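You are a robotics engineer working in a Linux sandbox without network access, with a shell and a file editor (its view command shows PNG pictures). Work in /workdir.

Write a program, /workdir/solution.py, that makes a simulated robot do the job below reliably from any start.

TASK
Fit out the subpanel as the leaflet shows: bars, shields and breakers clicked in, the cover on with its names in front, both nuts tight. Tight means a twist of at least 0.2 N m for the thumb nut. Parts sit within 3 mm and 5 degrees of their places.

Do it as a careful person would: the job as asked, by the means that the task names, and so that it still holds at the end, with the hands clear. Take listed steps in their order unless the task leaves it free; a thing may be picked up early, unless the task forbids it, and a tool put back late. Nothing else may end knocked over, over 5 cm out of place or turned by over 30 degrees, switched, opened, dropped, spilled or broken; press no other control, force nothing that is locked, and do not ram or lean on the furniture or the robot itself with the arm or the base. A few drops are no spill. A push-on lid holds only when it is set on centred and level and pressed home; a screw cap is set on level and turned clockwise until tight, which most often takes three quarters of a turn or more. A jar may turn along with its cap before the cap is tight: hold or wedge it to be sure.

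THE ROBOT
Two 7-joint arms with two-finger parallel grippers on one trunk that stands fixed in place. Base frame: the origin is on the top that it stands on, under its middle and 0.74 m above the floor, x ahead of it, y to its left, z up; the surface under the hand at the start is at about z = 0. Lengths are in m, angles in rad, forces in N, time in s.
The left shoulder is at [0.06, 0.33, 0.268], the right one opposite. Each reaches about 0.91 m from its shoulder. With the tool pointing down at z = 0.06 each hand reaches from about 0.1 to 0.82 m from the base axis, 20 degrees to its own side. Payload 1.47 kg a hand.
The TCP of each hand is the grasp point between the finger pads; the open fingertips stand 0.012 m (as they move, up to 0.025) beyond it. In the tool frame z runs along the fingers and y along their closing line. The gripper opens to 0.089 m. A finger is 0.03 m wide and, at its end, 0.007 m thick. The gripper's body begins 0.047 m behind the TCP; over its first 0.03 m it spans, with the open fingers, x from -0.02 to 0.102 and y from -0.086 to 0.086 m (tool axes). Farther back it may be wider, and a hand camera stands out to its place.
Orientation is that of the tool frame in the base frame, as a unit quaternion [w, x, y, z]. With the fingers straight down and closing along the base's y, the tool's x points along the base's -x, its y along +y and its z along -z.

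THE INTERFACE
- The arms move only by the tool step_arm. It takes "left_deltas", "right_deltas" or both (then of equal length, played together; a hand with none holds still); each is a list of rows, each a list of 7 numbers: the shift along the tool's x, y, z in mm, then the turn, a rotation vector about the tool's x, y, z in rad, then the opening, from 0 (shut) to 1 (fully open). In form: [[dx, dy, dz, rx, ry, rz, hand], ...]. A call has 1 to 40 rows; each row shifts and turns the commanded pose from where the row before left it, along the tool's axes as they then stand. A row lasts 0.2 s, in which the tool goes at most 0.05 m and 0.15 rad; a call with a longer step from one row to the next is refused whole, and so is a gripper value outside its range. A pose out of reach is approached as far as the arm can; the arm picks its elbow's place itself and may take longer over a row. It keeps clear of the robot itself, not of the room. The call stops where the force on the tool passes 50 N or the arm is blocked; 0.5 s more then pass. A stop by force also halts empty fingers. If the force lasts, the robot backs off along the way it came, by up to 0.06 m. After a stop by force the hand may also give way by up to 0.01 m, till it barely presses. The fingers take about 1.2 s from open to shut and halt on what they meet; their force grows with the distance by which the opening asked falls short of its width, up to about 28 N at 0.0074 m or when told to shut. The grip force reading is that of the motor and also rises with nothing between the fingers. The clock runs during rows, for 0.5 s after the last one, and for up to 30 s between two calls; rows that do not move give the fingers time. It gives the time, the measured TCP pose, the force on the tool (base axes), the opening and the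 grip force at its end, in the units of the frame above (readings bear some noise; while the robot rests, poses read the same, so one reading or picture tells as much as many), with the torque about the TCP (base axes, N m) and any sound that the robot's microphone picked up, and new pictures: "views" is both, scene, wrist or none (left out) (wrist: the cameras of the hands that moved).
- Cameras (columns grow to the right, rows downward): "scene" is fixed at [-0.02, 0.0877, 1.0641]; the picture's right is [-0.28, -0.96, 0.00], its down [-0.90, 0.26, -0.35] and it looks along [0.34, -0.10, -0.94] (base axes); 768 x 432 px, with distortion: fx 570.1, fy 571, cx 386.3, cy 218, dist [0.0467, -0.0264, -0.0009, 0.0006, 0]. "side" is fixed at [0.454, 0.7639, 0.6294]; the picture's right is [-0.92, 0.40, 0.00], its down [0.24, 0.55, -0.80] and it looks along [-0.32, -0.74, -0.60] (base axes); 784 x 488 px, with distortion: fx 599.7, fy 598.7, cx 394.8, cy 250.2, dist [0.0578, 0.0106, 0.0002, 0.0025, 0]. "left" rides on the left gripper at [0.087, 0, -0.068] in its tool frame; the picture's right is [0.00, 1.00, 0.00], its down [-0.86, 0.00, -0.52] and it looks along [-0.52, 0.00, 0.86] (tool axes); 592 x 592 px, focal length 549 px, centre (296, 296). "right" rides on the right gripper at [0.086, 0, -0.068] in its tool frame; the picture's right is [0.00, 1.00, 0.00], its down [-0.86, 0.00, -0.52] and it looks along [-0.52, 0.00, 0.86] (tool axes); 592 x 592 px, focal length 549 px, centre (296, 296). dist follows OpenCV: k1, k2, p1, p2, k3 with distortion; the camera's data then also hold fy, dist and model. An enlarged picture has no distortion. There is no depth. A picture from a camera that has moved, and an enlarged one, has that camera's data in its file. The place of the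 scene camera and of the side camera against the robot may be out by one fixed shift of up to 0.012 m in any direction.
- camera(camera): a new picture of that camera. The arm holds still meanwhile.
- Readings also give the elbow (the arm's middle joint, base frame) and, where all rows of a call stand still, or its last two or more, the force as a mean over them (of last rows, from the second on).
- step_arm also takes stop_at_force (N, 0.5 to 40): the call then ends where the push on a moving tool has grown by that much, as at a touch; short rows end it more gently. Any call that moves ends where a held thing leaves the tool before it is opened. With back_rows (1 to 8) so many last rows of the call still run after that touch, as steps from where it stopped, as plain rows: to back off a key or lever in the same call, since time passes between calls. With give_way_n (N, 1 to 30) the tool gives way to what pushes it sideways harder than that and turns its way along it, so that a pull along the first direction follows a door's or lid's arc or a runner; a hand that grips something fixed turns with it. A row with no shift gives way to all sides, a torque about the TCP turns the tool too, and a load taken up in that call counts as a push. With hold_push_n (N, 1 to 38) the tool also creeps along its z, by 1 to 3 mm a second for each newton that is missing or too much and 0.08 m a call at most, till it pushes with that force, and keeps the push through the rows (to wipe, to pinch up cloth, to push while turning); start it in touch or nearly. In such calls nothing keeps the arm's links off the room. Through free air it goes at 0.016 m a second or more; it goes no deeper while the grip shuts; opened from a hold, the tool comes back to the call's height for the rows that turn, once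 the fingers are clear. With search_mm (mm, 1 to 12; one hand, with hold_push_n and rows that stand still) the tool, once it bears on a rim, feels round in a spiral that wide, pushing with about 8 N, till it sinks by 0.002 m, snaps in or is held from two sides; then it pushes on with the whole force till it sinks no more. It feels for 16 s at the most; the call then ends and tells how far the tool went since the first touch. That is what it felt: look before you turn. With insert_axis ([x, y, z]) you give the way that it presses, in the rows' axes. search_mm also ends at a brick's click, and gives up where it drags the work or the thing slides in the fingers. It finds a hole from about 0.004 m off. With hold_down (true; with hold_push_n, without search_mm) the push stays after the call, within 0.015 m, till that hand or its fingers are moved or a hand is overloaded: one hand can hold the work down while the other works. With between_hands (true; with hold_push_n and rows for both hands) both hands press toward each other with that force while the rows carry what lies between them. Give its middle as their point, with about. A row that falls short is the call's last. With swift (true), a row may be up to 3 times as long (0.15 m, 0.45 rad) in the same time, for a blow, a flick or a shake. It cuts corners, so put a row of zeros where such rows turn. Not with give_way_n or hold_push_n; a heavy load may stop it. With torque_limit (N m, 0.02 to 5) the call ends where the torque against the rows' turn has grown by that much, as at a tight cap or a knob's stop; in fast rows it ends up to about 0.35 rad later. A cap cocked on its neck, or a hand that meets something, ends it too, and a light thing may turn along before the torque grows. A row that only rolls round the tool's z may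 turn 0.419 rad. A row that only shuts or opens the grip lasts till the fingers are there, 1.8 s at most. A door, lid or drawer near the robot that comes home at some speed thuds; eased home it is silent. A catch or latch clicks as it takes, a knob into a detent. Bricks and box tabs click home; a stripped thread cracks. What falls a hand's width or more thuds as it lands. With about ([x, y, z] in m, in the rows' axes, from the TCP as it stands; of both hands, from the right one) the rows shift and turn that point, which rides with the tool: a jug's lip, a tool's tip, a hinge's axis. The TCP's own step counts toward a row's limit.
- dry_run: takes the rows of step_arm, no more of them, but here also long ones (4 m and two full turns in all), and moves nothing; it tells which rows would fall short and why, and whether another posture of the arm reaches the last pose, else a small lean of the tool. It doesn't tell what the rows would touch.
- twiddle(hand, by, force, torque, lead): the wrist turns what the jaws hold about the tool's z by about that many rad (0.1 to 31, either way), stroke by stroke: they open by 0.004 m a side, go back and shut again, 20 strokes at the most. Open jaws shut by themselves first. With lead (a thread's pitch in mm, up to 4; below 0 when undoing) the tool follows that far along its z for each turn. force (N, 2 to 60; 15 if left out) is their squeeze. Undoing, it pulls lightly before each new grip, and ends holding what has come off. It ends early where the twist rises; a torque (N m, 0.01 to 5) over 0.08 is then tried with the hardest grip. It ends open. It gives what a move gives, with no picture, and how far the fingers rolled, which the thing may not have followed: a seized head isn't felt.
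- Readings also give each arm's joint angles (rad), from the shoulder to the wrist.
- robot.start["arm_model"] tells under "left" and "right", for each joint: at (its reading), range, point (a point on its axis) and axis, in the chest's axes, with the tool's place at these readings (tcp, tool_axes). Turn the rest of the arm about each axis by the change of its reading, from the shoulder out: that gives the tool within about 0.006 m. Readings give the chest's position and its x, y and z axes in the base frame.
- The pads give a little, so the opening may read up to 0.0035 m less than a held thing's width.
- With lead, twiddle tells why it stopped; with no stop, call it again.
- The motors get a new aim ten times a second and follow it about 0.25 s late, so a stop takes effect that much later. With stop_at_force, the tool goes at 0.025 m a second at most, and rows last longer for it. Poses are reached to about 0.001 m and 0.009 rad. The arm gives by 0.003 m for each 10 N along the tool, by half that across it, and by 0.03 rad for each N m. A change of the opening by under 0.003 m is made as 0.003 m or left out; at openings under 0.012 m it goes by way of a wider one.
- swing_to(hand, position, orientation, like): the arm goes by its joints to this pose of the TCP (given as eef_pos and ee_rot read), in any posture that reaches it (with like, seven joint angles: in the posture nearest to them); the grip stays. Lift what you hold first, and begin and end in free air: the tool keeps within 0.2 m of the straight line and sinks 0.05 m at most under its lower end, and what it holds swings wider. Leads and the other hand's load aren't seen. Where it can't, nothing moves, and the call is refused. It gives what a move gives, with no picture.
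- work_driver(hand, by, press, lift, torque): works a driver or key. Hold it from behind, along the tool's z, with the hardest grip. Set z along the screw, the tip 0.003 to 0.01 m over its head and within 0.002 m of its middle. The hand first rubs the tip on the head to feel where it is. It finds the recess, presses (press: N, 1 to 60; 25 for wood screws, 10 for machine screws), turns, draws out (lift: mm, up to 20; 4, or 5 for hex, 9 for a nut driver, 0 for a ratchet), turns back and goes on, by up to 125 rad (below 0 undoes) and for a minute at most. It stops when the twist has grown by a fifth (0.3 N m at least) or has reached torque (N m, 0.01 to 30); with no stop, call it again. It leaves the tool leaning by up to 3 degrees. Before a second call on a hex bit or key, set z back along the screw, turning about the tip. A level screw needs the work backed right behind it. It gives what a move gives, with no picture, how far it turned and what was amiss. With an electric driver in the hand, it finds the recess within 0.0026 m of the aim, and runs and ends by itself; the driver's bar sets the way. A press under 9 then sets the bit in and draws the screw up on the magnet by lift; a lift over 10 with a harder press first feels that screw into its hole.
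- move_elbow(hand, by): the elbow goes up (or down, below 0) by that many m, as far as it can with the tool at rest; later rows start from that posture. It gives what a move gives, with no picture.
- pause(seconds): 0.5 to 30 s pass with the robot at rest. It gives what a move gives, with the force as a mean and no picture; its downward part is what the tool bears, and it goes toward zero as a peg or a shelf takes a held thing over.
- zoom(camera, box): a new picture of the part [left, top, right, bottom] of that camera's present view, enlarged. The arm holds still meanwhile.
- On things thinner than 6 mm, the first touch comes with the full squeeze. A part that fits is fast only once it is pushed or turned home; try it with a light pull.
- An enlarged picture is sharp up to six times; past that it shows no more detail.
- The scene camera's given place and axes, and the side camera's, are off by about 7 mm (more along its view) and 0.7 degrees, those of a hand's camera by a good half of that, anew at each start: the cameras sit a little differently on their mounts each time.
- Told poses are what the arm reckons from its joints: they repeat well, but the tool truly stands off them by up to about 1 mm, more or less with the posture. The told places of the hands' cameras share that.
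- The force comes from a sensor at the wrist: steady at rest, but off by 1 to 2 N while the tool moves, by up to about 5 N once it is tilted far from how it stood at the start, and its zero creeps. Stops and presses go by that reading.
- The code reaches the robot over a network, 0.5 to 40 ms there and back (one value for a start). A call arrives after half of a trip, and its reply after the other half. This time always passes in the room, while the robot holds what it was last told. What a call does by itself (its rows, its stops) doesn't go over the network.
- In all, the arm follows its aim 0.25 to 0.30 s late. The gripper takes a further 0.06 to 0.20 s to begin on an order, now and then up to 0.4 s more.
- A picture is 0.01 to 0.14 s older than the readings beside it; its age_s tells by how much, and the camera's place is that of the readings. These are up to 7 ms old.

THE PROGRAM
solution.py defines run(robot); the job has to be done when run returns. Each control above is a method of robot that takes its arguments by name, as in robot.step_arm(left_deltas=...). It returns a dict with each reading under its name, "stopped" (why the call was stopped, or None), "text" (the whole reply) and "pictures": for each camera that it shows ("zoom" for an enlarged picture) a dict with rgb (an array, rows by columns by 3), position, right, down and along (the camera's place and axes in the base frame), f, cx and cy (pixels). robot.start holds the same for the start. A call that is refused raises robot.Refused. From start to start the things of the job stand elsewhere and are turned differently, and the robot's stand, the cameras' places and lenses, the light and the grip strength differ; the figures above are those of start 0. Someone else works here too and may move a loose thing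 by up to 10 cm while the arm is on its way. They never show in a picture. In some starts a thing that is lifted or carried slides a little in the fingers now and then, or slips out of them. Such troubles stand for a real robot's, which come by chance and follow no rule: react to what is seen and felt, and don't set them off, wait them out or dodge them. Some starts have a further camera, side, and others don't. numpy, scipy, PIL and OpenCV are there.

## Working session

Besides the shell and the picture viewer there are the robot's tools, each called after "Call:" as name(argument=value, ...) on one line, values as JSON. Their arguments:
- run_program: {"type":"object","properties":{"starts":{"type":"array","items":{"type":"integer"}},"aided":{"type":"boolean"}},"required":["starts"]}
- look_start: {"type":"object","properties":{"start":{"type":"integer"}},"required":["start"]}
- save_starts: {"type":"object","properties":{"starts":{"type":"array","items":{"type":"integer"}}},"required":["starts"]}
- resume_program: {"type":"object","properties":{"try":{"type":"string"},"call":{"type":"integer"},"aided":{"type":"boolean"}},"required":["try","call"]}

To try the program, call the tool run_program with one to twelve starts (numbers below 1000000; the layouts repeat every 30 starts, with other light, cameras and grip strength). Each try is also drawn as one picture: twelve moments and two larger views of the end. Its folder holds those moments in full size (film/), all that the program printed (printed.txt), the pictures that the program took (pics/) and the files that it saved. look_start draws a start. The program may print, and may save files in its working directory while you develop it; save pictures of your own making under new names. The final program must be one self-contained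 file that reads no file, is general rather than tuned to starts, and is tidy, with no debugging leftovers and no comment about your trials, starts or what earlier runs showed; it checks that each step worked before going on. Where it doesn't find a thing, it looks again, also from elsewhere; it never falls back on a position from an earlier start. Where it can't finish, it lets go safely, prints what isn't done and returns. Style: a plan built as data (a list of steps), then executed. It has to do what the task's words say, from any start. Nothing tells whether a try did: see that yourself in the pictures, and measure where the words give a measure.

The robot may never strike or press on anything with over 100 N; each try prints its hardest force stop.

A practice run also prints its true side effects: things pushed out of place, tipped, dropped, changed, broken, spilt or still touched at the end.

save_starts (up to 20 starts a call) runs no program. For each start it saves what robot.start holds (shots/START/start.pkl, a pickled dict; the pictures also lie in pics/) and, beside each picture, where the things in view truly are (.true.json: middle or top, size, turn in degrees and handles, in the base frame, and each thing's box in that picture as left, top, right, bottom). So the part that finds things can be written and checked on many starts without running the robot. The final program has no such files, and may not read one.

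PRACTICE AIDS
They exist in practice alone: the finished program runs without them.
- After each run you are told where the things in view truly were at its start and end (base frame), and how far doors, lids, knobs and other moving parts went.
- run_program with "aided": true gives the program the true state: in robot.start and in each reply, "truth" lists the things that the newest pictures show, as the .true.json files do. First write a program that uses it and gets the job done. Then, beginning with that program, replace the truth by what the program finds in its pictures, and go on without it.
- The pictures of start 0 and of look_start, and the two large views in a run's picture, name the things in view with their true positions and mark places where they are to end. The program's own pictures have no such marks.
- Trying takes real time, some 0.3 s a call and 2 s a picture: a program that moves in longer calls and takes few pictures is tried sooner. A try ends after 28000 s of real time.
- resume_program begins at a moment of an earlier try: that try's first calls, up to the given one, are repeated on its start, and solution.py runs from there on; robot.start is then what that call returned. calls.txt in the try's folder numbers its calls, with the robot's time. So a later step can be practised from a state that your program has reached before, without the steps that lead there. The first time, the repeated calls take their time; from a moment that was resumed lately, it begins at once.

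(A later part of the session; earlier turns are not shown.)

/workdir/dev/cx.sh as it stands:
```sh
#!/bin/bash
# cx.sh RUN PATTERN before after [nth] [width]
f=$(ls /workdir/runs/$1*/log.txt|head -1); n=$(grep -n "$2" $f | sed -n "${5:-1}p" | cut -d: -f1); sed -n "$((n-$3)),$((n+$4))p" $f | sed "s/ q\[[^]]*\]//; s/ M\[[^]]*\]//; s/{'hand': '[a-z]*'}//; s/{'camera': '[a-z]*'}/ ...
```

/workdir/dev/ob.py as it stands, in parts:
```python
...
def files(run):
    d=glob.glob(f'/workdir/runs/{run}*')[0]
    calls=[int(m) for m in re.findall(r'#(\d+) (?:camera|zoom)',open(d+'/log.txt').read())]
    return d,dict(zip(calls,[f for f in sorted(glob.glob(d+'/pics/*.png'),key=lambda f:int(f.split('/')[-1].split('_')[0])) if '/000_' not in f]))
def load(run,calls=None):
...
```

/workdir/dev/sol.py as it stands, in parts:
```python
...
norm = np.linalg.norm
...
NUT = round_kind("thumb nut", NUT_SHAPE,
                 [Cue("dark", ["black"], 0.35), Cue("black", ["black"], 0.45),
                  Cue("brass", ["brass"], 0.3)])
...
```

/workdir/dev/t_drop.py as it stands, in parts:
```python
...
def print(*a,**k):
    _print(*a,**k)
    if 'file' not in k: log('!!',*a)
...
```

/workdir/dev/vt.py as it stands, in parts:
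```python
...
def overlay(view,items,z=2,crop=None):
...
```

Call:
run_program(starts=[23,24,25,26], aided=true)

```text
start 23: the program ran to its end; ended at 2499 s after 961 calls; force stops 1, the hardest at 50 N; side effects: none; picture: runs/030_start23/film.png
truly, at the start (base frame, m): subpanel box middle [0.315, 0.02, 0.036], turned -83.0 degrees; panel cover middle [0.356, 0.308, 0.037], turned -87.0 degrees; neutral bar middle [0.195, 0.252, 0.015], turned 47.0 degrees; ground bar middle [0.208, 0.355, 0.02], turned -87.0 degrees; lug shield middle [0.212, -0.207, 0.019], turned -86.0 degrees; lug shield middle [0.216, -0.267, 0.019], turned -86.0 degrees; thirty amp breaker middle [0.411, -0.253, 0.039], turned -86.0 degrees; twenty amp breaker middle [0.302, -0.322, 0.039], turned -86.0 degrees; fifteen amp breaker middle [0.419, -0.377, 0.039], turned -86.0 degrees; fifteen amp breaker middle [0.294, -0.199, 0.039], turned -86.0 degrees; twenty amp breaker middle [0.406, -0.191, 0.039], turned -86.0 degrees; thirty amp breaker middle [0.298, -0.261, 0.039], turned -86.0 degrees; twenty amp breaker middle [0.415, -0.315, 0.039], turned -86.0 degrees; fifteen amp breaker middle [0.306, -0.384, 0.039], turned -86.0 degrees; thumb nut middle [0.22, -0.327, 0.017], turned -86.0 degrees; thumb nut middle [0.226, -0.404, 0.017], turned 5.0 degrees
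truly, at the end (base frame, m): subpanel box middle [0.315, 0.02, 0.036], turned -83.0 degrees; panel cover middle [0.356, 0.308, 0.037], turned -87.0 degrees; neutral bar middle [0.246, 0.079, 0.033], turned -83.0 degrees; ground bar middle [0.258, -0.023, 0.033], turned 97.0 degrees; lug shield middle [0.279, -0.091, 0.022], turned -27.0 degrees; lug shield middle [0.216, -0.267, 0.019], turned -86.0 degrees; thirty amp breaker middle [0.411, -0.253, 0.039], turned -86.0 degrees; twenty amp breaker middle [0.302, -0.322, 0.039], turned -86.0 degrees; fifteen amp breaker middle [0.419, -0.377, 0.039], turned -86.0 degrees; fifteen amp breaker middle [0.294, -0.199, 0.039], turned -86.0 degrees; twenty amp breaker middle [0.406, -0.191, 0.039], turned -86.0 degrees; thirty amp breaker middle [0.298, -0.261, 0.039], turned -86.0 degrees; twenty amp breaker middle [0.415, -0.315, 0.039], turned -86.0 degrees; fifteen amp breaker middle [0.306, -0.384, 0.039], turned -86.0 degrees; thumb nut middle [0.22, -0.327, 0.017], turned -86.0 degrees; thumb nut middle [0.226, -0.404, 0.017], turned 5.0 degrees
neutral bar in the white socket: the neutral bar is not in the fingers
ground bar in the green socket: the ground bar is not in the fingers
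shield on lug 1: the lug shield is not in the fingers
shield on lug 1: no grip reaches the lug shield
shield on lug 1: no grip reaches the lug shield
shield on lug 1: no grip reaches the lug shield
shield on lug 1: no grip reaches the lug shield
shield on lug 1: no grip reaches the lug shield
shield on lug 1: no grip reaches the lug shield
shield on lug 1: no grip reaches the lug shield
Stopping: shield on lug 1 failed 8 times.
Not done: shield on lug 1; shield on lug 2; 30 A breaker in slot 1; 20 A breaker in slot 2; 15 A breaker in slot 3; 15 A breaker in slot 4; 20 A breaker in slot 5; 30 A breaker in slot 6; 20 A breaker in slot 7; 15 A breaker in slot 8; cover on; nut 1 tight; nut 2 tight

start 24: the program ran to its end; ended at 2162 s after 922 calls; force stops 0; side effects: none; picture: runs/030_start24/film.png
truly, at the start (base frame, m): subpanel box middle [0.314, 0.026, 0.036], turned -86.0 degrees; panel cover middle [0.343, 0.296, 0.037], turned -90.0 degrees; neutral bar middle [0.198, 0.242, 0.02], turned -90.0 degrees; ground bar middle [0.192, 0.366, 0.015], turned 50.0 degrees; lug shield middle [0.218, -0.215, 0.019], turned -86.0 degrees; lug shield middle [0.23, -0.29, 0.019], turned 171.0 degrees; thirty amp breaker middle [0.417, -0.26, 0.039], turned -86.0 degrees; twenty amp breaker middle [0.308, -0.33, 0.039], turned -86.0 degrees; fifteen amp breaker middle [0.425, -0.384, 0.039], turned -86.0 degrees; fifteen amp breaker middle [0.292, -0.216, 0.021], turned -82.0 degrees; twenty amp breaker middle [0.412, -0.198, 0.039], turned -86.0 degrees; thirty amp breaker middle [0.304, -0.268, 0.039], turned -86.0 degrees; twenty amp breaker middle [0.421, -0.322, 0.039], turned -86.0 degrees; fifteen amp breaker middle [0.33, -0.4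, 0.021], turned -55.0 degrees; thumb nut middle [0.222, -0.344, 0.017], turned -108.0 degrees; thumb nut middle [0.231, -0.394, 0.017], turned -86.0 degrees
truly, at the end (base frame, m): subpanel box middle [0.314, 0.025, 0.036], turned -86.0 degrees; panel cover middle [0.343, 0.296, 0.037], turned -90.0 degrees; neutral bar middle [0.249, 0.087, 0.033], turned -86.0 degrees; ground bar middle [0.256, -0.015, 0.033], turned -85.0 degrees; lug shield middle [0.342, -0.521, 0.011], turned -120.0 degrees; lug shield middle [0.372, 0.065, 0.032], turned 166.0 degrees; thirty amp breaker middle [0.417, -0.26, 0.039], turned -86.0 degrees; twenty amp breaker middle [0.308, -0.33, 0.039], turned -86.0 degrees; fifteen amp breaker middle [0.425, -0.384, 0.039], turned -86.0 degrees; fifteen amp breaker middle [0.292, -0.216, 0.021], turned -81.0 degrees; twenty amp breaker middle [0.412, -0.198, 0.039], turned -86.0 degrees; thirty amp breaker middle [0.304, -0.268, 0.039], turned -86.0 degrees; twenty amp breaker middle [0.421, -0.322, 0.039], turned -86.0 degrees; fifteen amp breaker middle [0.33, -0.4, 0.021], turned -54.0 degrees; thumb nut middle [0.222, -0.344, 0.017], turned -108.0 degrees; thumb nut middle [0.231, -0.394, 0.017], turned -86.0 degrees
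neutral bar in the white socket: the neutral bar is not in the fingers
ground bar in the green socket: the ground bar is not in the fingers
ground bar in the green socket: the fingers did not get round the ground bar
shield on lug 1: the lug shield is not in the fingers
shield on lug 2: no grip on the lug shield reaches its seat
shield on lug 2: no grip on the lug shield reaches its seat
shield on lug 2: no grip on the lug shield reaches its seat
shield on lug 2: there is no free spot for the lug shield
shield on lug 2: no grip on the lug shield reaches its seat
shield on lug 2: no grip on the lug shield reaches its seat
shield on lug 2: no grip on the lug shield reaches its seat
shield on lug 2: no grip on the lug shield reaches its seat
Stopping: shield on lug 2 failed 8 times.
Not done: shield on lug 2; 30 A breaker in slot 1; 20 A breaker in slot 2; 15 A breaker in slot 3; 15 A breaker in slot 4; 20 A breaker in slot 5; 30 A breaker in slot 6; 20 A breaker in slot 7; 15 A breaker in slot 8; cover on; nut 1 tight; nut 2 tight

start 25: the program ran to its end; ended at 2174 s after 891 calls; force stops 2, the hardest at 50 N; side effects: none; picture: runs/030_start25/film.png
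truly, at the start (base frame, m): subpanel box middle [0.324, 0.014, 0.036], turned 18.0 degrees; panel cover middle [0.361, 0.288, 0.037], turned -90.0 degrees; neutral bar middle [0.216, 0.233, 0.02], turned -90.0 degrees; ground bar middle [0.203, 0.323, 0.015], turned -55.0 degrees; lug shield middle [0.206, -0.191, 0.019], turned -10.0 degrees; lug shield middle [0.207, -0.257, 0.019], turned -31.0 degrees; thirty amp breaker middle [0.416, -0.253, 0.039], turned -92.0 degrees; twenty amp breaker middle [0.301, -0.31, 0.039], turned -92.0 degrees; fifteen amp breaker middle [0.411, -0.376, 0.039], turned -92.0 degrees; fifteen amp breaker middle [0.306, -0.186, 0.039], turned -92.0 degrees; twenty amp breaker middle [0.419, -0.191, 0.039], turned -92.0 degrees; thirty amp breaker middle [0.303, -0.248, 0.039], turned -92.0 degrees; twenty amp breaker middle [0.413, -0.314, 0.039], turned -92.0 degrees; fifteen amp breaker middle [0.298, -0.371, 0.039], turned -92.0 degrees; thumb nut middle [0.219, -0.305, 0.017], turned -92.0 degrees; thumb nut middle [0.216, -0.365, 0.017], turned -92.0 degrees
truly, at the end (base frame, m): subpanel box middle [0.326, 0.005, 0.036], turned 19.0 degrees; panel cover middle [0.361, 0.288, 0.037], turned -90.0 degrees; neutral bar middle [0.283, -0.074, 0.033], turned 19.0 degrees; ground bar middle [0.38, -0.041, 0.033], turned 19.0 degrees; lug shield middle [0.273, 0.05, 0.032], turned -10.0 degrees; lug shield middle [0.293, 0.07, 0.016], turned -124.0 degrees; thirty amp breaker middle [0.416, -0.253, 0.039], turned -92.0 degrees; twenty amp breaker middle [0.301, -0.31, 0.039], turned -92.0 degrees; fifteen amp breaker middle [0.411, -0.376, 0.039], turned -92.0 degrees; fifteen amp breaker middle [0.306, -0.186, 0.039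], turned -92.0 degrees; twenty amp breaker middle [0.419, -0.191, 0.039], turned -92.0 degrees; thirty amp breaker middle [0.303, -0.248, 0.039], turned -92.0 degrees; twenty amp breaker middle [0.413, -0.314, 0.039], turned -92.0 degrees; fifteen amp breaker middle [0.298, -0.371, 0.039], turned -92.0 degrees; thumb nut middle [0.219, -0.305, 0.017], turned -92.0 degrees; thumb nut middle [0.216, -0.365, 0.017], turned -92.0 degrees
ground bar in the green socket: the ground bar is not in the fingers
ground bar in the green socket: the ground bar does not go into its seat
ground bar in the green socket: the ground bar is not in the fingers
shield on lug 1: the lug shield is not in the fingers
shield on lug 2: the lug shield is not in the fingers
shield on lug 2: no grip reaches the lug shield
shield on lug 2: no grip reaches the lug shield
shield on lug 2: no grip reaches the lug shield
shield on lug 2: no grip reaches the lug shield
shield on lug 2: no grip reaches the lug shield
shield on lug 2: no grip reaches the lug shield
shield on lug 2: no grip reaches the lug shield
Stopping: shield on lug 2 failed 8 times.
Not done: shield on lug 2; 30 A breaker in slot 1; 20 A breaker in slot 2; 15 A breaker in slot 3; 15 A breaker in slot 4; 20 A breaker in slot 5; 30 A breaker in slot 6; 20 A breaker in slot 7; 15 A breaker in slot 8; cover on; nut 1 tight; nut 2 tight

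start 26: the program ran to its end; ended at 2842 s after 1251 calls; force stops 1, the hardest at 78 N; side effects: none; picture: runs/030_start26/film.png
truly, at the start (base frame, m): subpanel box middle [0.355, 0.018, 0.036], turned 74.0 degrees; panel cover middle [0.362, 0.303, 0.037], turned -90.0 degrees; neutral bar middle [0.217, 0.248, 0.02], turned -90.0 degrees; ground bar middle [0.233, 0.369, 0.015], turned -129.0 degrees; lug shield middle [0.197, -0.235, 0.019], turned -84.0 degrees; lug shield middle [0.204, -0.295, 0.019], turned -84.0 degrees; thirty amp breaker middle [0.39, -0.257, 0.021], turned -81.0 degrees; twenty amp breaker middle [0.292, -0.346, 0.039], turned -84.0 degrees; fifteen amp breaker middle [0.412, -0.395, 0.039], turned -84.0 degrees; fifteen amp breaker middle [0.279, -0.223, 0.039], turned -84.0 degrees; twenty amp breaker middle [0.391, -0.21, 0.039], turned -84.0 degrees; thirty amp breaker middle [0.285, -0.284, 0.039], turned -84.0 degrees; twenty amp breaker middle [0.405, -0.334, 0.039], turned -84.0 degrees; fifteen amp breaker middle [0.299, -0.408, 0.039], turned -84.0 degrees; thumb nut middle [0.198, -0.341, 0.017], turned 158.0 degrees; thumb nut middle [0.214, -0.398, 0.017], turned -4.0 degrees
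truly, at the end (base frame, m): subpanel box middle [0.355, 0.018, 0.036], turned 74.0 degrees; panel cover middle [0.355, 0.019, 0.068], turned 75.0 degrees; neutral bar middle [0.396, -0.062, 0.033], turned -106.0 degrees; ground bar middle [0.423, 0.036, 0.033], turned -106.0 degrees; lug shield middle [0.288, 0.0, 0.032], turned -132.0 degrees; lug shield middle [0.307, 0.068, 0.032], turned -85.0 degrees; thirty amp breaker middle [0.365, 0.054, 0.044], turned 74.0 degrees; twenty amp breaker middle [0.358, 0.03, 0.044], turned 74.0 degrees; fifteen amp breaker middle [0.352, 0.005, 0.044], turned 74.0 degrees; fifteen amp breaker middle [0.345, -0.019, 0.044], turned 74.0 degrees; twenty amp breaker middle [0.338, -0.043, 0.044], turned 74.0 degrees; thirty amp breaker middle [0.331, -0.068, 0.044], turned 74.0 degrees; twenty amp breaker middle [0.372, 0.079, 0.044], turned 74.0 degrees; fifteen amp breaker middle [0.379, 0.103, 0.044], turned 74.0 degrees; thumb nut middle [0.266, -0.064, 0.067], turned 153.0 degrees; thumb nut middle [0.299, -0.16, 0.013], turned -150.0 degrees
neutral bar in the white socket: the neutral bar is not in the fingers
shield on lug 2: the lug shield is not in the fingers
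20 A breaker in slot 2: the 20 A breaker is not in the fingers
15 A breaker in slot 3: the 15 A breaker is not in the fingers
15 A breaker in slot 4: the 15 A breaker is not in the fingers
20 A breaker in slot 7: the 20 A breaker is not in the fingers
20 A breaker in slot 7: the left hand has no free way
15 A breaker in slot 8: the 15 A breaker is not in the fingers
cover on: the cover is not in the fingers
nut 1 tight: the thumb nut is not in the fingers
nut 1 tight: the nut is not tight
nut 2 tight: the thumb nut is not in the fingers
nut 2 tight: no grip on the thumb nut reaches its seat
nut 2 tight: no grip on the thumb nut reaches its seat
nut 2 tight: no grip on the thumb nut reaches its seat
nut 2 tight: no grip on the thumb nut reaches its seat
nut 2 tight: the right hand has no free way
nut 2 tight: no grip on the thumb nut reaches its seat
nut 2 tight: no grip on the thumb nut reaches its seat
Stopping: nut 2 tight failed 8 times.
Not done: nut 2 tight
```

```bash
cd /workdir/dev; sed -n '/== shield on lug 2/,$p' ../runs/030_start24/log.txt | grep -E "take|set_down|hand_over|fit lug|!!|seen|found" | sed 's/  */ /g' | uniq -w 8 | head -30 | cut -c1-150; ./cx.sh 030_start24 "set_down" 14 12 3 160 | uniq -w 12
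```

```text
 take right lug shield [ 181. -137. 11.] w 22.599999999992406 dir [ 0.97 0. -0.26] cpu 132
 fit lug shield [-0.35 -1.28 -1.07] [-0.01 -0. 0.16] 0.94/0.91 ERR [-0.2 -2.1 -1.1] tilt 90/90
 set_down
 fit lug shield [-0.18 -0.43 -0.21] [ 0.04 -0.07 0.2 ] 0.90/0.91 ERR [-1.8 -1.6 -1.5] tilt 90/90
 take right lug shield [179. -80. 9.] w 22.599999999992406 dir [ 0.97 0. -0.26] cpu 146
 fit lug shield [-0.08 -0.19 -0.2 ] [ 0.03 -0.05 0.04] 0.89/0.90 ERR [-1.9 -1.8 -1.7] tilt 90/90
 set_down
 fit lug shield [ 0.69 -0.77 -0.21] [ 0.01 -0.01 0.4 ] 0.90/0.87 ERR [-2.2 -2.2 -1.9] tilt 90/90
 take right lug shield [181. -80. 9.] w 22.599999999992406 dir [ 0.97 0. -0.26] cpu 162
 fit lug shield [-0.1 0.08 0.19] [ 0.03 -0.05 0.07] 0.89/0.87 ERR [-2.3 -2.1 -1.7] tilt 90/90
 set_down
 fit lug shield [-0.37 0.64 -0.98] [ 0.01 -0.02 0.7 ] 0.89/0.89 ERR [-1.7 -1.9 -1.8] tilt 90/90
 take right lug shield [179. -80. 9.] w 22.599999999992406 dir [ 0.97 0. -0.26] cpu 177
 fit lug shield [-0.05 -0.11 0.03] [ 0.06 -0.09 0.17] 0.90/0.90 ERR [-1.8 -2. -1.7] tilt 90/90
 set_down
 fit lug shield [-0.47 -0.29 0.21] [ 0.06 -0.1 0.73] 0.91/0.88 ERR [-1.7 -1.3 -1.6] tilt 90/90
 take right lug shield [178. -60. 9.] w 22.599999999992406 dir [ 0.97 0. -0.26] cpu 191
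 fit lug shield [-0.05 -0.31 -0.08] [ 0.02 -0.02 0.02] 0.90/0.86 ERR [-1.7 -1.6 -1.7] tilt 90/90
 set_down
 fit lug shield [ 0.37 -0.11 -0.32] [-0.06 0.11 -0.07] 0.91/0.85 ERR [-1.7 -1.8 -2.1] tilt 90/90
!! shield on lug 2: no grip on the lug shield reaches its seat
 fit lug shield [ 1.43 0.45 -0.51] [ 0. -0. -0.01] 0.87/0.69 ERR [-0.3 -1.4 -2.7] tilt 90/90
 take left lug shield [180. -61. 9.] w 22.599999999992406 dir [ 0.97 0. -0.26] cpu 207
 fit lug shield [-0.02 0.08 0.39] [-0.03 0.05 0.04] 0.93/0.95 ERR [-1.7 -1.8 -1.8] tilt 90/90
 set_down
 fit lug shield [-0.12 -0.46 -0. ] [ 0. -0. 0.62] 0.96/0.90 ERR [-0.5 2.4 -1.4] tilt 90/90
 take left lug shield [ 180. -120. 10.] w 22.599999999992406 dir [ 0.97 0. -0.26] cpu 221
 fit lug shield [ 0.01 -0.17 -0.06] [-0.01 0. 0.01] 0.97/0.93 ERR [-0.5 2.2 -1.5] tilt 90/90
 set_down
 fit lug shield [-0.19 0.22 0.18] [0.01 0. 0.57] 0.96/0.93 ERR [-0.6 2.4 -1.3] tilt 90/90
 #253 step_ r p[ 193.2 -116.5 98.6] F[-1.0, 0.5, 0.4] o30.1/0.1 
 #254 pause r p[ 193. -116.6 98.6] F[-0.7, 0.8, 0.4] o30.1/0.1 {'seconds': 0.5} 
 #255 camera 
 fit lug shield [-0.35 -1.28 -1.07] [-0.01 -0. 0.16] 0.94/0.91 ERR [-0.2 -2.1 -1.1] tilt 90/90
 #256 step_ r p[ 190.5 -122.3 73.4] F[-0.4, 0.9, 0.6] o30.1/0.0 
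 #257 step_ r p[ 184.3 -132.7 29.4] F[-0.2, 0.9, 0.5] o30.1/0.0 {'stop_at_force': 8} 
 #258 step_ r p[ 184.2 -132.6 29.3] F[-0.6, 0.8, 0.4] o21.7/28.0 
 #259 step_ r p[ 184.1 -132.4 39.5] F[-0.7, 0.8, 0.3] o21.7/27.7 {'stop_at_force': 9} 
 #260 step_ r p[ 184.5 -132.9 99. ] F[-0.3, 1.3, 0.7] o21.7/27.7 
 set_down
 #261 swing r p[185.7 -76. 100.8] F[-0.2, 0.4, 0.4] o21.7/27.9 
 #262 step_ r p[185.8 -78.3 43.8] F[-0.1, 0.5, 0.5] o21.7/28.1 {'stop_at_force': 8} 
 #263 step_ r p[185. -76.1 29. ] F[-0.4, 0.1, 2.9] o21.7/27.9 {'stop_at_force': 4} 
 #264 step_ r p[185. -75.9 28.2] F[-0.2, 0.6, 1.1] o29.7/0.1 
 #265 step_ r p[199.6 -67.9 96. ] F[-0.2, 0.2, 0.4] o29.7/0.0 
 #266 pause r p[199.6 -67.7 95.7] F[-0.2, 0.4, 0.3] o29.7/0.0 {'seconds': 0.5} 
 #267 camera 
 fit lug shield [-0.18 -0.43 -0.21] [ 0.04 -0.07 0.2 ] 0.90/0.91 ERR [-1.8 -1.6 -1.5] tilt 90/90
...
```

```bash
cd /workdir/dev; for r in 030_start23 030_start25; do echo $r; sed -n '/== shield on lug 1/,$p' ../runs/$r/log.txt | grep -E "DROP|take|set_down|hand_over|!!|found|force on the tool pass|stop_at_force': 12|missing" | sed "s/ q\[[^]]*\]//; s/ M\[[^]]*\]//; s/  */ /g" | head -32 | cut -c1-150; done; grep -h -B3 "passed\|too much\|50 N" ../runs/030_start2[356]/log.txt | sed "s/ M\[[^]]*\]//; s/  */ /g" | cut -c1-260 | head -20
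```

```text
030_start23
 take right lug shield [ 213. -207. 19.] w 22.599999999992406 dir [ 0.21 0. -0.98] cpu 128
 DROP lug shield [298. -86. 129.]
!! shield on lug 1: the lug shield is not in the fingers
 found lug shield [280.2 -90.7 25.8] ERR [0.2 0.3 1.8] tilt 150/149
 #247 step_ l t537.5 p[314.9 -73.9 61. ] F[-0.1, -0.5, -0.2] o0.0/23.1 {'stop_at_force': 12} 
 found lug shield [280.3 -90.5 25.4] ERR [0.3 0.5 1.4] tilt 150/150
 #271 step_ l t603.2 p[315.8 -73.5 60.2] F[-0.3, -0.6, 0.1] o0.0/22.8 {'stop_at_force': 12} 
 found lug shield [280.2 -90.7 25.4] ERR [0.2 0.3 1.4] tilt 150/149
 #295 step_ l t669.6 p[309. -67.8 60. ] F[0.0, -0.7, 0.1] o0.0/23.0 {'stop_at_force': 12} 
 found lug shield [280.3 -90.4 25.2] ERR [0.3 0.6 1.2] tilt 148/149
 #319 step_ l t736.0 p[315.6 -73.5 60.5] F[0.1, -0.6, 0.2] o0.0/22.9 {'stop_at_force': 12} 
 found lug shield [280.5 -90.6 24.9] ERR [0.5 0.4 0.9] tilt 148/148
!! shield on lug 1: no grip reaches the lug shield
 #352 step_ l t816.9 p[308.9 -67.8 60.3] F[0.2, -0.2, 0.3] o0.0/22.5 {'stop_at_force': 12} 
 found lug shield [280.4 -90.7 24.7] ERR [0.4 0.3 0.7] tilt 147/147
 #376 step_ l t882.2 p[310.2 -67.8 59.9] F[0.3, -0.1, -0.1] o0.0/23.0 {'stop_at_force': 12} 
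 found lug shield [280.4 -90.3 24.7] ERR [0.4 0.7 0.7] tilt 146/146
 #400 step_ l t946.0 p[314.7 -71.9 59.8] F[0.2, 0.2, 0.2] o0.0/22.2 {'stop_at_force': 12} 
 found lug shield [280.4 -90.4 24.5] ERR [0.4 0.6 0.5] tilt 146/146
 #424 step_ l t1015.6 p[314.9 -72.8 60. ] F[0.3, -0.1, 0.2] o0.0/22.9 {'stop_at_force': 12} 
 found lug shield [280.4 -90.4 24.4] ERR [0.4 0.6 0.4] tilt 146/146
!! shield on lug 1: no grip reaches the lug shield
 #457 step_ l t1099.6 p[308.6 -67.6 60. ] F[0.6, 0.0, 0.2] o0.0/23.0 {'stop_at_force': 12} 
 found lug shield [280.2 -90.3 24.4] ERR [0.2 0.7 1.4] tilt 144/144
 #481 step_ l t1170.0 p[311.9 -78.3 60. ] F[0.9, 0.0, 0.1] o0.0/23.1 {'stop_at_force': 12} 
 found lug shield [280.4 -90.3 24.3] ERR [0.4 0.7 1.3] tilt 143/144
 #505 step_ l t1239.6 p[313.1 -77.5 59.6] F[0.8, 0.0, 0.0] o0.0/22.4 {'stop_at_force': 12} 
 found lug shield [280.4 -90.3 24.2] ERR [0.4 0.7 1.2] tilt 143/143
 #528 step_ l t1302.2 p[282.5 -81.9 62.3] F[0.9, -0.2, 0.0] o0.0/0.1 {'stop_at_force': 3} {'stopped': 'stopped in row 12 (left hand): the force on the
 #529 step_ l t1305.9 p[312.6 -78.5 60.8] F[0.9, -0.2, -0.1] o0.0/0.0 {'stop_at_force': 12} {'stops so far': '1, the hardest at 50 N'}
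 found lug shield [279.9 -90.4 24.6] ERR [0.9 0.6 1.6] tilt 143/143
!! shield on lug 1: no grip reaches the lug shield
030_start25
 take right lug shield [ 205. -191. 19.] w 22.599999999992406 dir [ 0.21 0. -0.98] cpu 108
 DROP lug shield [ 214. -177. 93.]
!! shield on lug 1: the lug shield is not in the fingers
 found lug shield [ 218.3 -184.4 19.9] ERR [-0.7 0.6 0.9] tilt 0/0
 take left lug shield [ 218. -184. 20.] w 22.599999999992406 dir [ 0. 0. -1.] cpu 115
 take right lug shield [ 206. -258. 18.] w 22.599999999992406 dir [ 0.41 0. -0.91] cpu 118
 DROP lug shield [318. 43. 103.]
!! shield on lug 2: the lug shield is not in the fingers
 found lug shield [298.6 56.5 20.1] ERR [-0.4 0.5 1.1] tilt 138/139
 #292 step_ l t614.1 p[312.8 71. 55.7] F[0.0, 0.0, -0.9] o0.0/22.0 {'stop_at_force': 12} 
 found lug shield [312.2 67.2 16.9] ERR [ 0.2 1.2 -0.1] tilt 87/90
 #314 step_ l t671.1 p[309.7 40.4 51.2] F[0.1, 0.2, -0.9] o0.0/20.5 {'stop_at_force': 12} {'stopped': 'stopped in row 11 (left hand): the force on the
 found lug shield [314.2 60.7 16.7] ERR [ 0.2 0.7 -0.3] tilt 90/90
 #336 step_ l t729.0 p[299.1 65.4 53.3] F[2.5, -0.2, 5.2] o0.0/22.0 {'stop_at_force': 12} {'stops so far': '1, the hardest at 50 N'}
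 found lug shield [315.3 68. 16.2] ERR [ 0.3 1. -0.8] tilt 87/90
 #358 step_ l t788.6 p[311.7 25.2 49.7] F[-0.4, 0.4, -1.4] o0.0/14.7 {'stop_at_force': 12} {'stops so far': '1, the hardest at 50 N'}
 found lug shield [319.3 57.9 16. ] ERR [ 0.3 0.9 -1. ] tilt 90/90
!! shield on lug 2: no grip reaches the lug shield
 #387 step_ l t856.0 p[301. 62.6 51.4] F[-0.2, 0.0, 1.6] o0.0/19.8 {'stop_at_force': 12} {'stops so far': '1, the hardest at 50 N'}
 found lug shield [316.1 69.5 16.3] ERR [ 0.1 0.5 -0.7] tilt 90/90
 #409 step_ l t913.2 p[295.1 63.6 50.6] F[-0.1, 0.3, -1.4] o0.0/18.3 {'stop_at_force': 12} {'stops so far': '1, the hardest at 50 N'}
 found lug shield [313.6 76.1 17.1] ERR [0.6 0.1 0.1] tilt 87/90
 #431 step_ l t970.1 p[311.1 35.1 48.8] F[-0.2, 0.6, -1.1] o0.0/20.1 {'stop_at_force': 12} {'stops so far': '1, the hardest at 50 N'}
 found lug shield [314.8 60.8 16.5] ERR [ 0.8 0.8 -0.5] tilt 90/90
 #453 step_ l t1027.6 p[300. 66.4 52.8] F[1.7, -0.1, 4.1] o0.0/21.5 {'stop_at_force': 12} {'stops so far': '1, the hardest at 50 N'}
 found lug shield [315.3 67.7 16.3] ERR [ 0.3 0.7 -0.7] tilt 87/90
!! shield on lug 2: no grip reaches the lug shield
 #482 step_ l t1100.6 p[304.8 27.7 50.1] F[-0.6, 0.5, -1.3] o0.0/22.1 {'stop_at_force': 12} {'stops so far': '1, the hardest at 50 N'}
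 found lug shield [315.9 65.8 16.6] ERR [-0.1 0.8 -0.4] tilt 90/90
 #504 step_ l t1161.9 p[306.9 25.6 49.7] F[-0.8, 0.1, -0.8] o0.0/22.6 {'stop_at_force': 12} {'stops so far': '1, the hardest at 50 N'}
 found lug shield [318.6 59.4 16.7] ERR [ 0.6 0.4 -0.3] tilt 87/90
 #526 step_ l t1219.7 p[300.4 64.4 51.9] F[-0.8, -0.4, 3.2] o0.0/17.6 {'stop_at_force': 12} {'stops so far': '1, the hardest at 50 N'}
 #525 swing l t1293.3 p[370.7 308.1 259.9] F[0.8, -0.5, -0.2] o0.0/22.7 q[ 0.06 -0.57 0.01 2.46 0. 1.25 -0.13] {'hand': 'left'} 
 #526 swing l t1295.2 p[283. -82.4 131.6] F[0.7, -0.4, -0.3] o0.0/23.1 q[ 1.07 0.13 0. 2.18 0. 0.84 -0.38] {'hand': 'left'} 
 #527 step_ l t1299.3 p[283.7 -80.1 67.3] F[0.8, -0.4, 0.0] o0.0/22.5 q[ 1.06 0.24 0.01 2.25 0. 0.64 -0.38] {'stop_at_force': 6} 
 #528 step_ l t1302.2 p[282.5 -81.9 62.3] F[0.9, -0.2, 0.0] o0.0/0.1 q[ 1.06 0.26 0.02 2.25 0. 0.63 -0.38] {'stop_at_force': 3} {'stopped': 'stopped in row 12 (left hand): the force on the tool passed its limit at 50 N (the readings are from after the stop)', 
 #529 step_ l t1305.9 p[312.6 -78.5 60.8] F[0.9, -0.2, -0.1] o0.0/0.0 q[ 1.01 0.29 0. 2.2 0.01 0.65 -0.44] {'stop_at_force': 12} {'stops so far': '1, the hardest at 50 N'}
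 #530 step_ l t1307.7 p[312.8 -78.9 170. ] F[0.8, -0.4, -0.3] o0.0/0.2 q[ 0.99 0.1 0.02 2.1 0. 0.94 -0.44] {'stops so far': '1, the hardest at 50 N'}
 #531 swing l t1309.8 p[369.5 310.5 260.1] F[0.9, -0.1, -0.1] o0.0/0.0 q[ 0.07 -0.58 -0. 2.47 0. 1.24 -0.14] {'hand': 'left'} {'stops so far': '1, the hardest at 50 N'}
 #532 swing l t1312.2 p[170.3 700. 230.1] F[0.8, -0.4, 0.0] o0.0/0.0 q[-1.26 -0.28 -0.02 2.32 -0. 1.1 -0.23] {'hand': 'left'} {'stops so far': '1, the hardest at 50 N'}
 #533 swing r t1315.3 p[257.6 -70.2 328.1] F[-0.1, -1.4, -0.2] o88.8/0.1 q[ 0.75 -0.52 -0.05 2.26 0.31 1.44 -1.74] {'hand': 'right'} {'stops so far': '1, the hardest at 50 N'}
 #534 pause r t1316.3 p[258.4 -70.3 327.5] F[-0.3, -1.5, -0.3] o88.8/0.1 q[ 0.75 -0.51 -0.05 2.26 0.31 1.44 -1.74] {'seconds': 0.5} {'stops so far': '1, the hardest at 50 N'}
 #535 camera {'camera': 'right'} 
 #536 swing r t1320.1 p[310.1 -88.6 327.8] F[-0.3, -1.6, -0.1] o88.8/0.1 q[ 0.79 -0.65 0.1 2.4 -0.2 1.16 0.89] {'hand': 'right'} {'stops so far': '1, the hardest at 50 N'}
 #537 pause r t1321.1 p[310.1 -88.7 327.8] F[-0.2, -1.7, -0.3] o88.8/0.1 q[ 0.79 -0.65 0.1 2.4 -0.2 1.16 0.89] {'seconds': 0.5} {'stops so far': '1, the hardest at 50 N'}
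--
 fit 30 A breaker [ 0.01 0.04 -0.46] [-0.15 0.01 -0.16] 0.74/0.82 ERR [0.4 0.5 0.5] tilt 0/0
 fit 15 A breaker [-0.24 0.13 -1.33] [-0.15 0.06 -0.28] 0.76/0.81 ERR [0.3 0.3 0.7] tilt 0/0
 seen lug shield [535, 538] 0.92 0.80/0.95 [280 -90 24] ERR [1. 0.8 1.4] tilt 143/144
 #539 swing r t1328.2 p[271.5 -88.4 161. ] F[-0.3, -1.6, -0.1] o88.8/0.0 q[ 0.79 -0.34 -0.04 2.57 0.17 1.02 -2.26] {'hand': 'right'} {'stops so far': '1, the hardest at 50 N'}
 #540 pause r t1329.3 p[271.7 -88.3 161.1] F[-0.1, -1.6, -0.2] o88.8/0.0 q[ 0.79 -0.34 -0.04 2.57 0.17 1.02 -2.26] {'seconds': 0.5} {'stops so far': '1, the hardest at 50 N'}
 #541 camera {'camera': 'right'} 
```

```bash
cd /workdir/dev; python3 - <<'E'
from ob import *
ims=[]
for run,cs in (('030_start23',(541,)),('030_start25',(283,350))):
    d,F=files(run)
    for c in cs:
        c=min(F,key=lambda k:abs(k-c)); ims.append(cv2.imread(F[c])[60:532,60:532])
cv2.imwrite('/tmp/m.png',np.hstack(ims))
E
for r in 25 26; do grep -h -B2 "passed its limit" ../runs/030_start$r/log.txt | sed "s/ M\[[^]]*\]//; s/  */ /g; s/{'stops so.*//" | cut -c1-230; done; ./cx.sh 030_start26 "nut is not tight" 12 0 1 220 | sed "s/'stops so.*//" | uniq -w 12;  ./cx.sh 030_start26 "left hand has no free" 5 3 1 160 | uniq -w 12
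```

```text
 #312 step_ l t665.8 p[311.1 55.2 57.7] F[0.0, 0.2, -1.0] o0.0/20.1 q[ 0.86 0.01 -0.03 2.59 0.01 0.54 -0.42] {'stop_at_force': 6} 
 #313 step_ l t668.5 p[311.1 55.1 51.8] F[-0.1, 0.0, -0.4] o0.0/20.0 q[ 0.86 0.03 -0.03 2.59 -0. 0.53 -0.41] {'stop_at_force': 3} {'stopped': 'stopped in row 11 (left hand): touch'}
 #314 step_ l t671.1 p[309.7 40.4 51.2] F[0.1, 0.2, -0.9] o0.0/20.5 q[ 0.87 0.07 -0.01 2.56 -0. 0.53 -0.38] {'stop_at_force': 12} {'stopped': 'stopped in row 11 (left hand): the force on the tool passed its limit at 50 N (the read
--
 #692 step_ l t1646.2 p[324.6 61.4 57.8] F[-0.7, -0.1, -1.3] o0.0/22.3 q[ 0.8 0.03 -0. 2.57 0.01 0.55 0.07] {'stop_at_force': 6} 
 #693 step_ l t1648.8 p[324.4 61.5 52. ] F[-1.0, 0.2, -0.9] o0.0/22.6 q[ 0.79 0.04 -0. 2.58 0.01 0.53 0.07] {'stop_at_force': 3} {'stopped': 'stopped in row 11 (left hand): touch', 'stops so far': '1, the hardest at 50 N'}
 #694 step_ l t1651.6 p[307. 64.6 50.8] F[-1.1, 0.0, -1.4] o0.0/23.1 q[0.81 0.01 0.01 2.63 0.01 0.51 0.1 ] {'stop_at_force': 12} {'stopped': 'stopped in row 12 (left hand): the force on the tool passed its limit at 50 N (the readi
 #677 step_ r t1397.1 p[264.7 -62.5 85.5] F[-0.8, 0.5, -0.6] o24.7/28.3 q[ 0.95 -0.18 -0.03 2.7 -0.01 0.63 -0.7 ] {'torque_limit': 0.12} {'stopped': 'stopped in row 5 (right hand): the torque grew by the amount asked'}
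 #678 step_ r t1398.7 p[264.8 -62.4 85.5] F[0.0, -0.3, -0.3] o32.9/0.0 q[ 0.88 -0.18 0.04 2.7 0.02 0.63 -0.13] 
 #679 twidd r t1401.9 p[267. -61.7 85.1] F[3.1, 2.0, -0.5] o26.9/27.6 q[ 0.87 -0.17 0.05 2.7 0. 0.62 -0.1 ] {'hand': 'right', 'by': 1.2, 'lead': 1.0, 'torque': 0.3} {'stopped': 'the force on the tool passed its limit at 78 N (the 
 #677 step_ r p[264.7 -62.5 85.5] F[-0.8, 0.5, -0.6] o24.7/28.3 {'torque_limit': 0.12} {'stopped': 'stopped in row 5 (right hand): the torque grew by the amount asked'}
 #678 step_ r p[264.8 -62.4 85.5] F[0.0, -0.3, -0.3] o32.9/0.0 
 #679 twidd r p[267. -61.7 85.1] F[3.1, 2.0, -0.5] o26.9/27.6 {'hand': 'right', 'by': 1.2, 'lead': 1.0, 'torque': 0.3} {'stopped': 'the force on the tool passed its limit at 78 N (the readings are from after the stop)', 
 #680 step_ r p[265.6 -63. 155.9] F[0.0, -0.3, -0.5] o32.4/0.0 {
 #681 pause r p[265.7 -63. 155.4] F[0.1, -0.4, -0.4] o32.4/0.0 {'seconds': 0.5} {
 #682 camera 
 fit thumb nut [ 0.12 0.12 -1.15] [-0.04 0.04 -0.01] 0.18/0.32 ERR [153.9 146.7 52.5] tilt 172/0
!! nut 1 tight: the nut is not tight
...
 #471 step_ l p[ 279.5 -295.6 30.2] F[0.2, -0.4, 0.2] o83.5/0.1 {'stop_at_force': 8} 
 #472 step_ l p[ 279.5 -295.6 30.3] F[-0.3, 0.0, 1.0] o76.1/27.6 
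 #473 step_ l p[ 279.2 -295.1 39.9] F[0.2, -0.6, -0.4] o76.1/27.5 {'stop_at_force': 9} 
 #474 step_ l p[ 279.1 -294.9 99.4] F[0.0, -0.6, -0.7] o76.1/27.8 
 hand_over [276.8 202.2 152.8] r[ 18.5 -26.4 136.7]
!! 20 A breaker in slot 7: the left hand has no free way
 #475 step_ l p[ 278.9 -295.4 156.7] F[0.2, -0.8, -0.6] o76.1/27.6 {'left hand out of reach, approached as far as the arm can': 'row 4 (row 4: the arm would mee
 #476 swing l p[369.6 87.2 260.3] F[-0.1, -0.4, -0.7] o76.1/27.8 
 #477 swing l p[329.5 469.4 200.1] F[0.0, -0.7, -0.5] o76.1/27.5 
...
```

View /tmp/m.png

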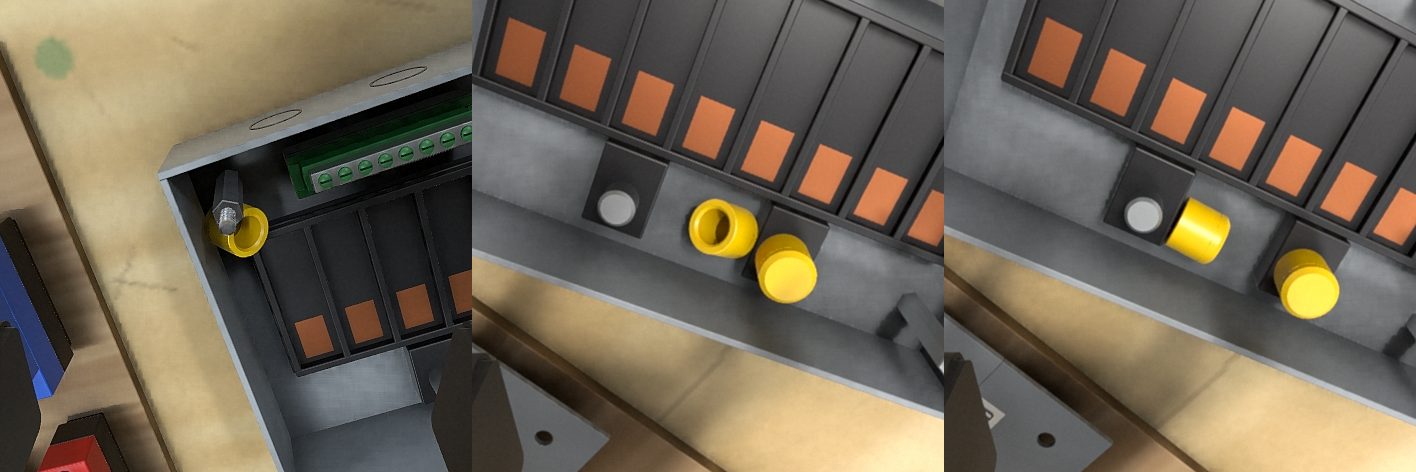

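```bash
cd /workdir/dev; ./cx.sh 030_start26 "nut is not tight" 32 -12 1 170 | sed "s/{'stops so.*//" | uniq -w 12; grep -h -B2 -A5 "twidd" ../runs/029_start17/log.txt | sed "s/  */ /g; s/{'stops so.*//; s/ q\[[^]]*\]//" | cut -c1-420 | head -9; grep -h -A5 "twidd" ../runs/02[389]*/log.txt | grep "fit thumb" | awk 'NR%2==1' | grep -o " [0-9.]*/[0-9.]* ERR" | tr -d 'ER\n'
```

```text
 #663 camera 
 fit thumb nut [-0.13 0.34 0.92] [-0.07 -0.06 -0.03] 0.74/0.74 ERR [152.1 146.2 64.3] tilt 172/0
 #664 step_ r p[264.2 -63.8 141.5] F[0.1, -0.4, -0.4] o33.1/0.1 
 #665 step_ r p[265.2 -62. 95.6] F[0.3, -0.5, -0.5] o33.1/0.1 {'stop_at_force': 8} 
 #666 step_ r p[265.3 -62.1 95.7] F[1.0, -0.8, -0.2] o26.9/28.1 
 #667 step_ r p[265.3 -62.1 95.6] F[0.3, -0.4, -0.5] o32.9/0.0 
 #668 step_ r p[265.3 -61.9 95.7] F[0.4, -0.4, -0.3] o32.9/0.0 
 #669 step_ r p[265.4 -62.6 94.2] F[0.4, -0.1, -0.5] o33.1/0.0 {'torque_limit': 0.12} 
 #670 step_ r p[265.1 -62. 93.5] F[0.2, -0.3, -0.5] o33.1/0.0 {'torque_limit': 0.12} 
 #671 step_ r p[265.4 -62.3 92.2] F[0.1, -0.3, -0.3] o32.9/0.1 {'torque_limit': 0.12} 
 #672 step_ r p[265.3 -62. 90.6] F[0.1, -0.4, -0.4] o32.9/0.0 {'torque_limit': 0.12} 
 #673 step_ r p[265.4 -62.7 89.4] F[0.2, -0.4, -0.3] o32.9/0.1 {'torque_limit': 0.12} 
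 #674 step_ r p[265. -61.6 88.3] F[0.0, -0.5, -0.4] o32.9/0.1 {'torque_limit': 0.12} 
 #675 step_ r p[265.2 -62.7 87.2] F[0.2, -0.3, -0.4] o32.9/0.1 {'torque_limit': 0.12} 
 #676 step_ r p[265. -62.1 86. ] F[0.0, -0.4, -0.2] o32.9/0.1 {'torque_limit': 0.12} 
 #677 step_ r p[264.7 -62.5 85.5] F[-0.8, 0.5, -0.6] o24.7/28.3 {'torque_limit': 0.12} {'stopped': 'stopped in row 5 (right hand): the torque grew by the amount asked'}
...
 #478 step_ r t1034.8 p[ 368.5 -130.6 85.2] F[0.0, 1.5, -0.4] M[-0.16, -0.15, -0.18] o24.8/27.7 {'torque_limit': 0.12} {'stopped': 'stopped in row 4 (right hand): the torque grew by the amount asked'}
 #479 step_ r t1036.6 p[ 368.5 -130.5 85. ] F[0.0, -0.5, -0.4] M[0.06, -0.02, 0.02] o32.9/0.1 
 #480 twidd r t1049.0 p[ 368.1 -130.7 85.2] F[0.0, -0.4, -0.4] M[0.05, -0.02, 0.02] o38.1/0.0 {'hand': 'right', 'by': 1.2, 'lead': 1.0, 'torque': 0.3} {'stopped': 'the twist at the wrist rose to the torque asked for', 'fingers rolled': '0.017', 'strokes': '2'}
 #481 step_ r t1050.4 p[ 367.4 -130.7 155.9] F[-0.1, -0.5, -0.6] M[0.07, -0.03, 0.02] o32.9/0.0 
 #482 pause r t1051.4 p[ 367.3 -130.9 155.2] F[-0.1, -0.5, -0.5] M[0.05, -0.03, 0.02] o32.9/0.0 {'seconds': 0.5} 
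 #483 camera {'camera': 'right'} 
 fit thumb nut [-0.13 0.09 2.01] [-0.02 0. -0. ] 0.83/0.60 ERR [-1.1 0.3 -1.3] tilt 0/0
 fit thumb nut [0.04 0.18 2.44] [-0.04 0.09 -0. ] 0.80/0.60 ERR [-0.9 0.4 -0.9] tilt 0/0
--
 0.76/0.66  0.72/0.67  0.80/0.64  0.73/0.66  0.60/0.66  0.71/0.66  0.80/0.63  0.87/0.64  0.72/0.65  0.78/0.65  0.61/0.67  0.83/0.58  0.80/0.68  0.85/0.67  0.76/0.66  0.72/0.72  0.83/0.60  0.77/0.67  0.78/0.67  0.49/0.70  0.76/0.67  0.75/0.70  0.80/0.69  0.65/0.64  0.77/0.64  0.71/0.65 
```

```bash
cd /workdir/dev; python3 - <<'E'
from ob import *
d,F=files('030_start26'); cs=[c for c in sorted(F) if 650<c<=682][-2:]; print(cs)
V=load('030_start26',cs); ims=[]
for c,v in V.items():
    t=min([t for t in v.things if t.kind is NUT],key=lambda t:norm(t.middle-v.tool[:3,3])); ims.append(overlay(v,[(t.shape,t.pose)],z=2,crop=500))
cv2.imwrite('/tmp/m.png',np.hstack(ims))
E
```

```text
[663, 682]
```

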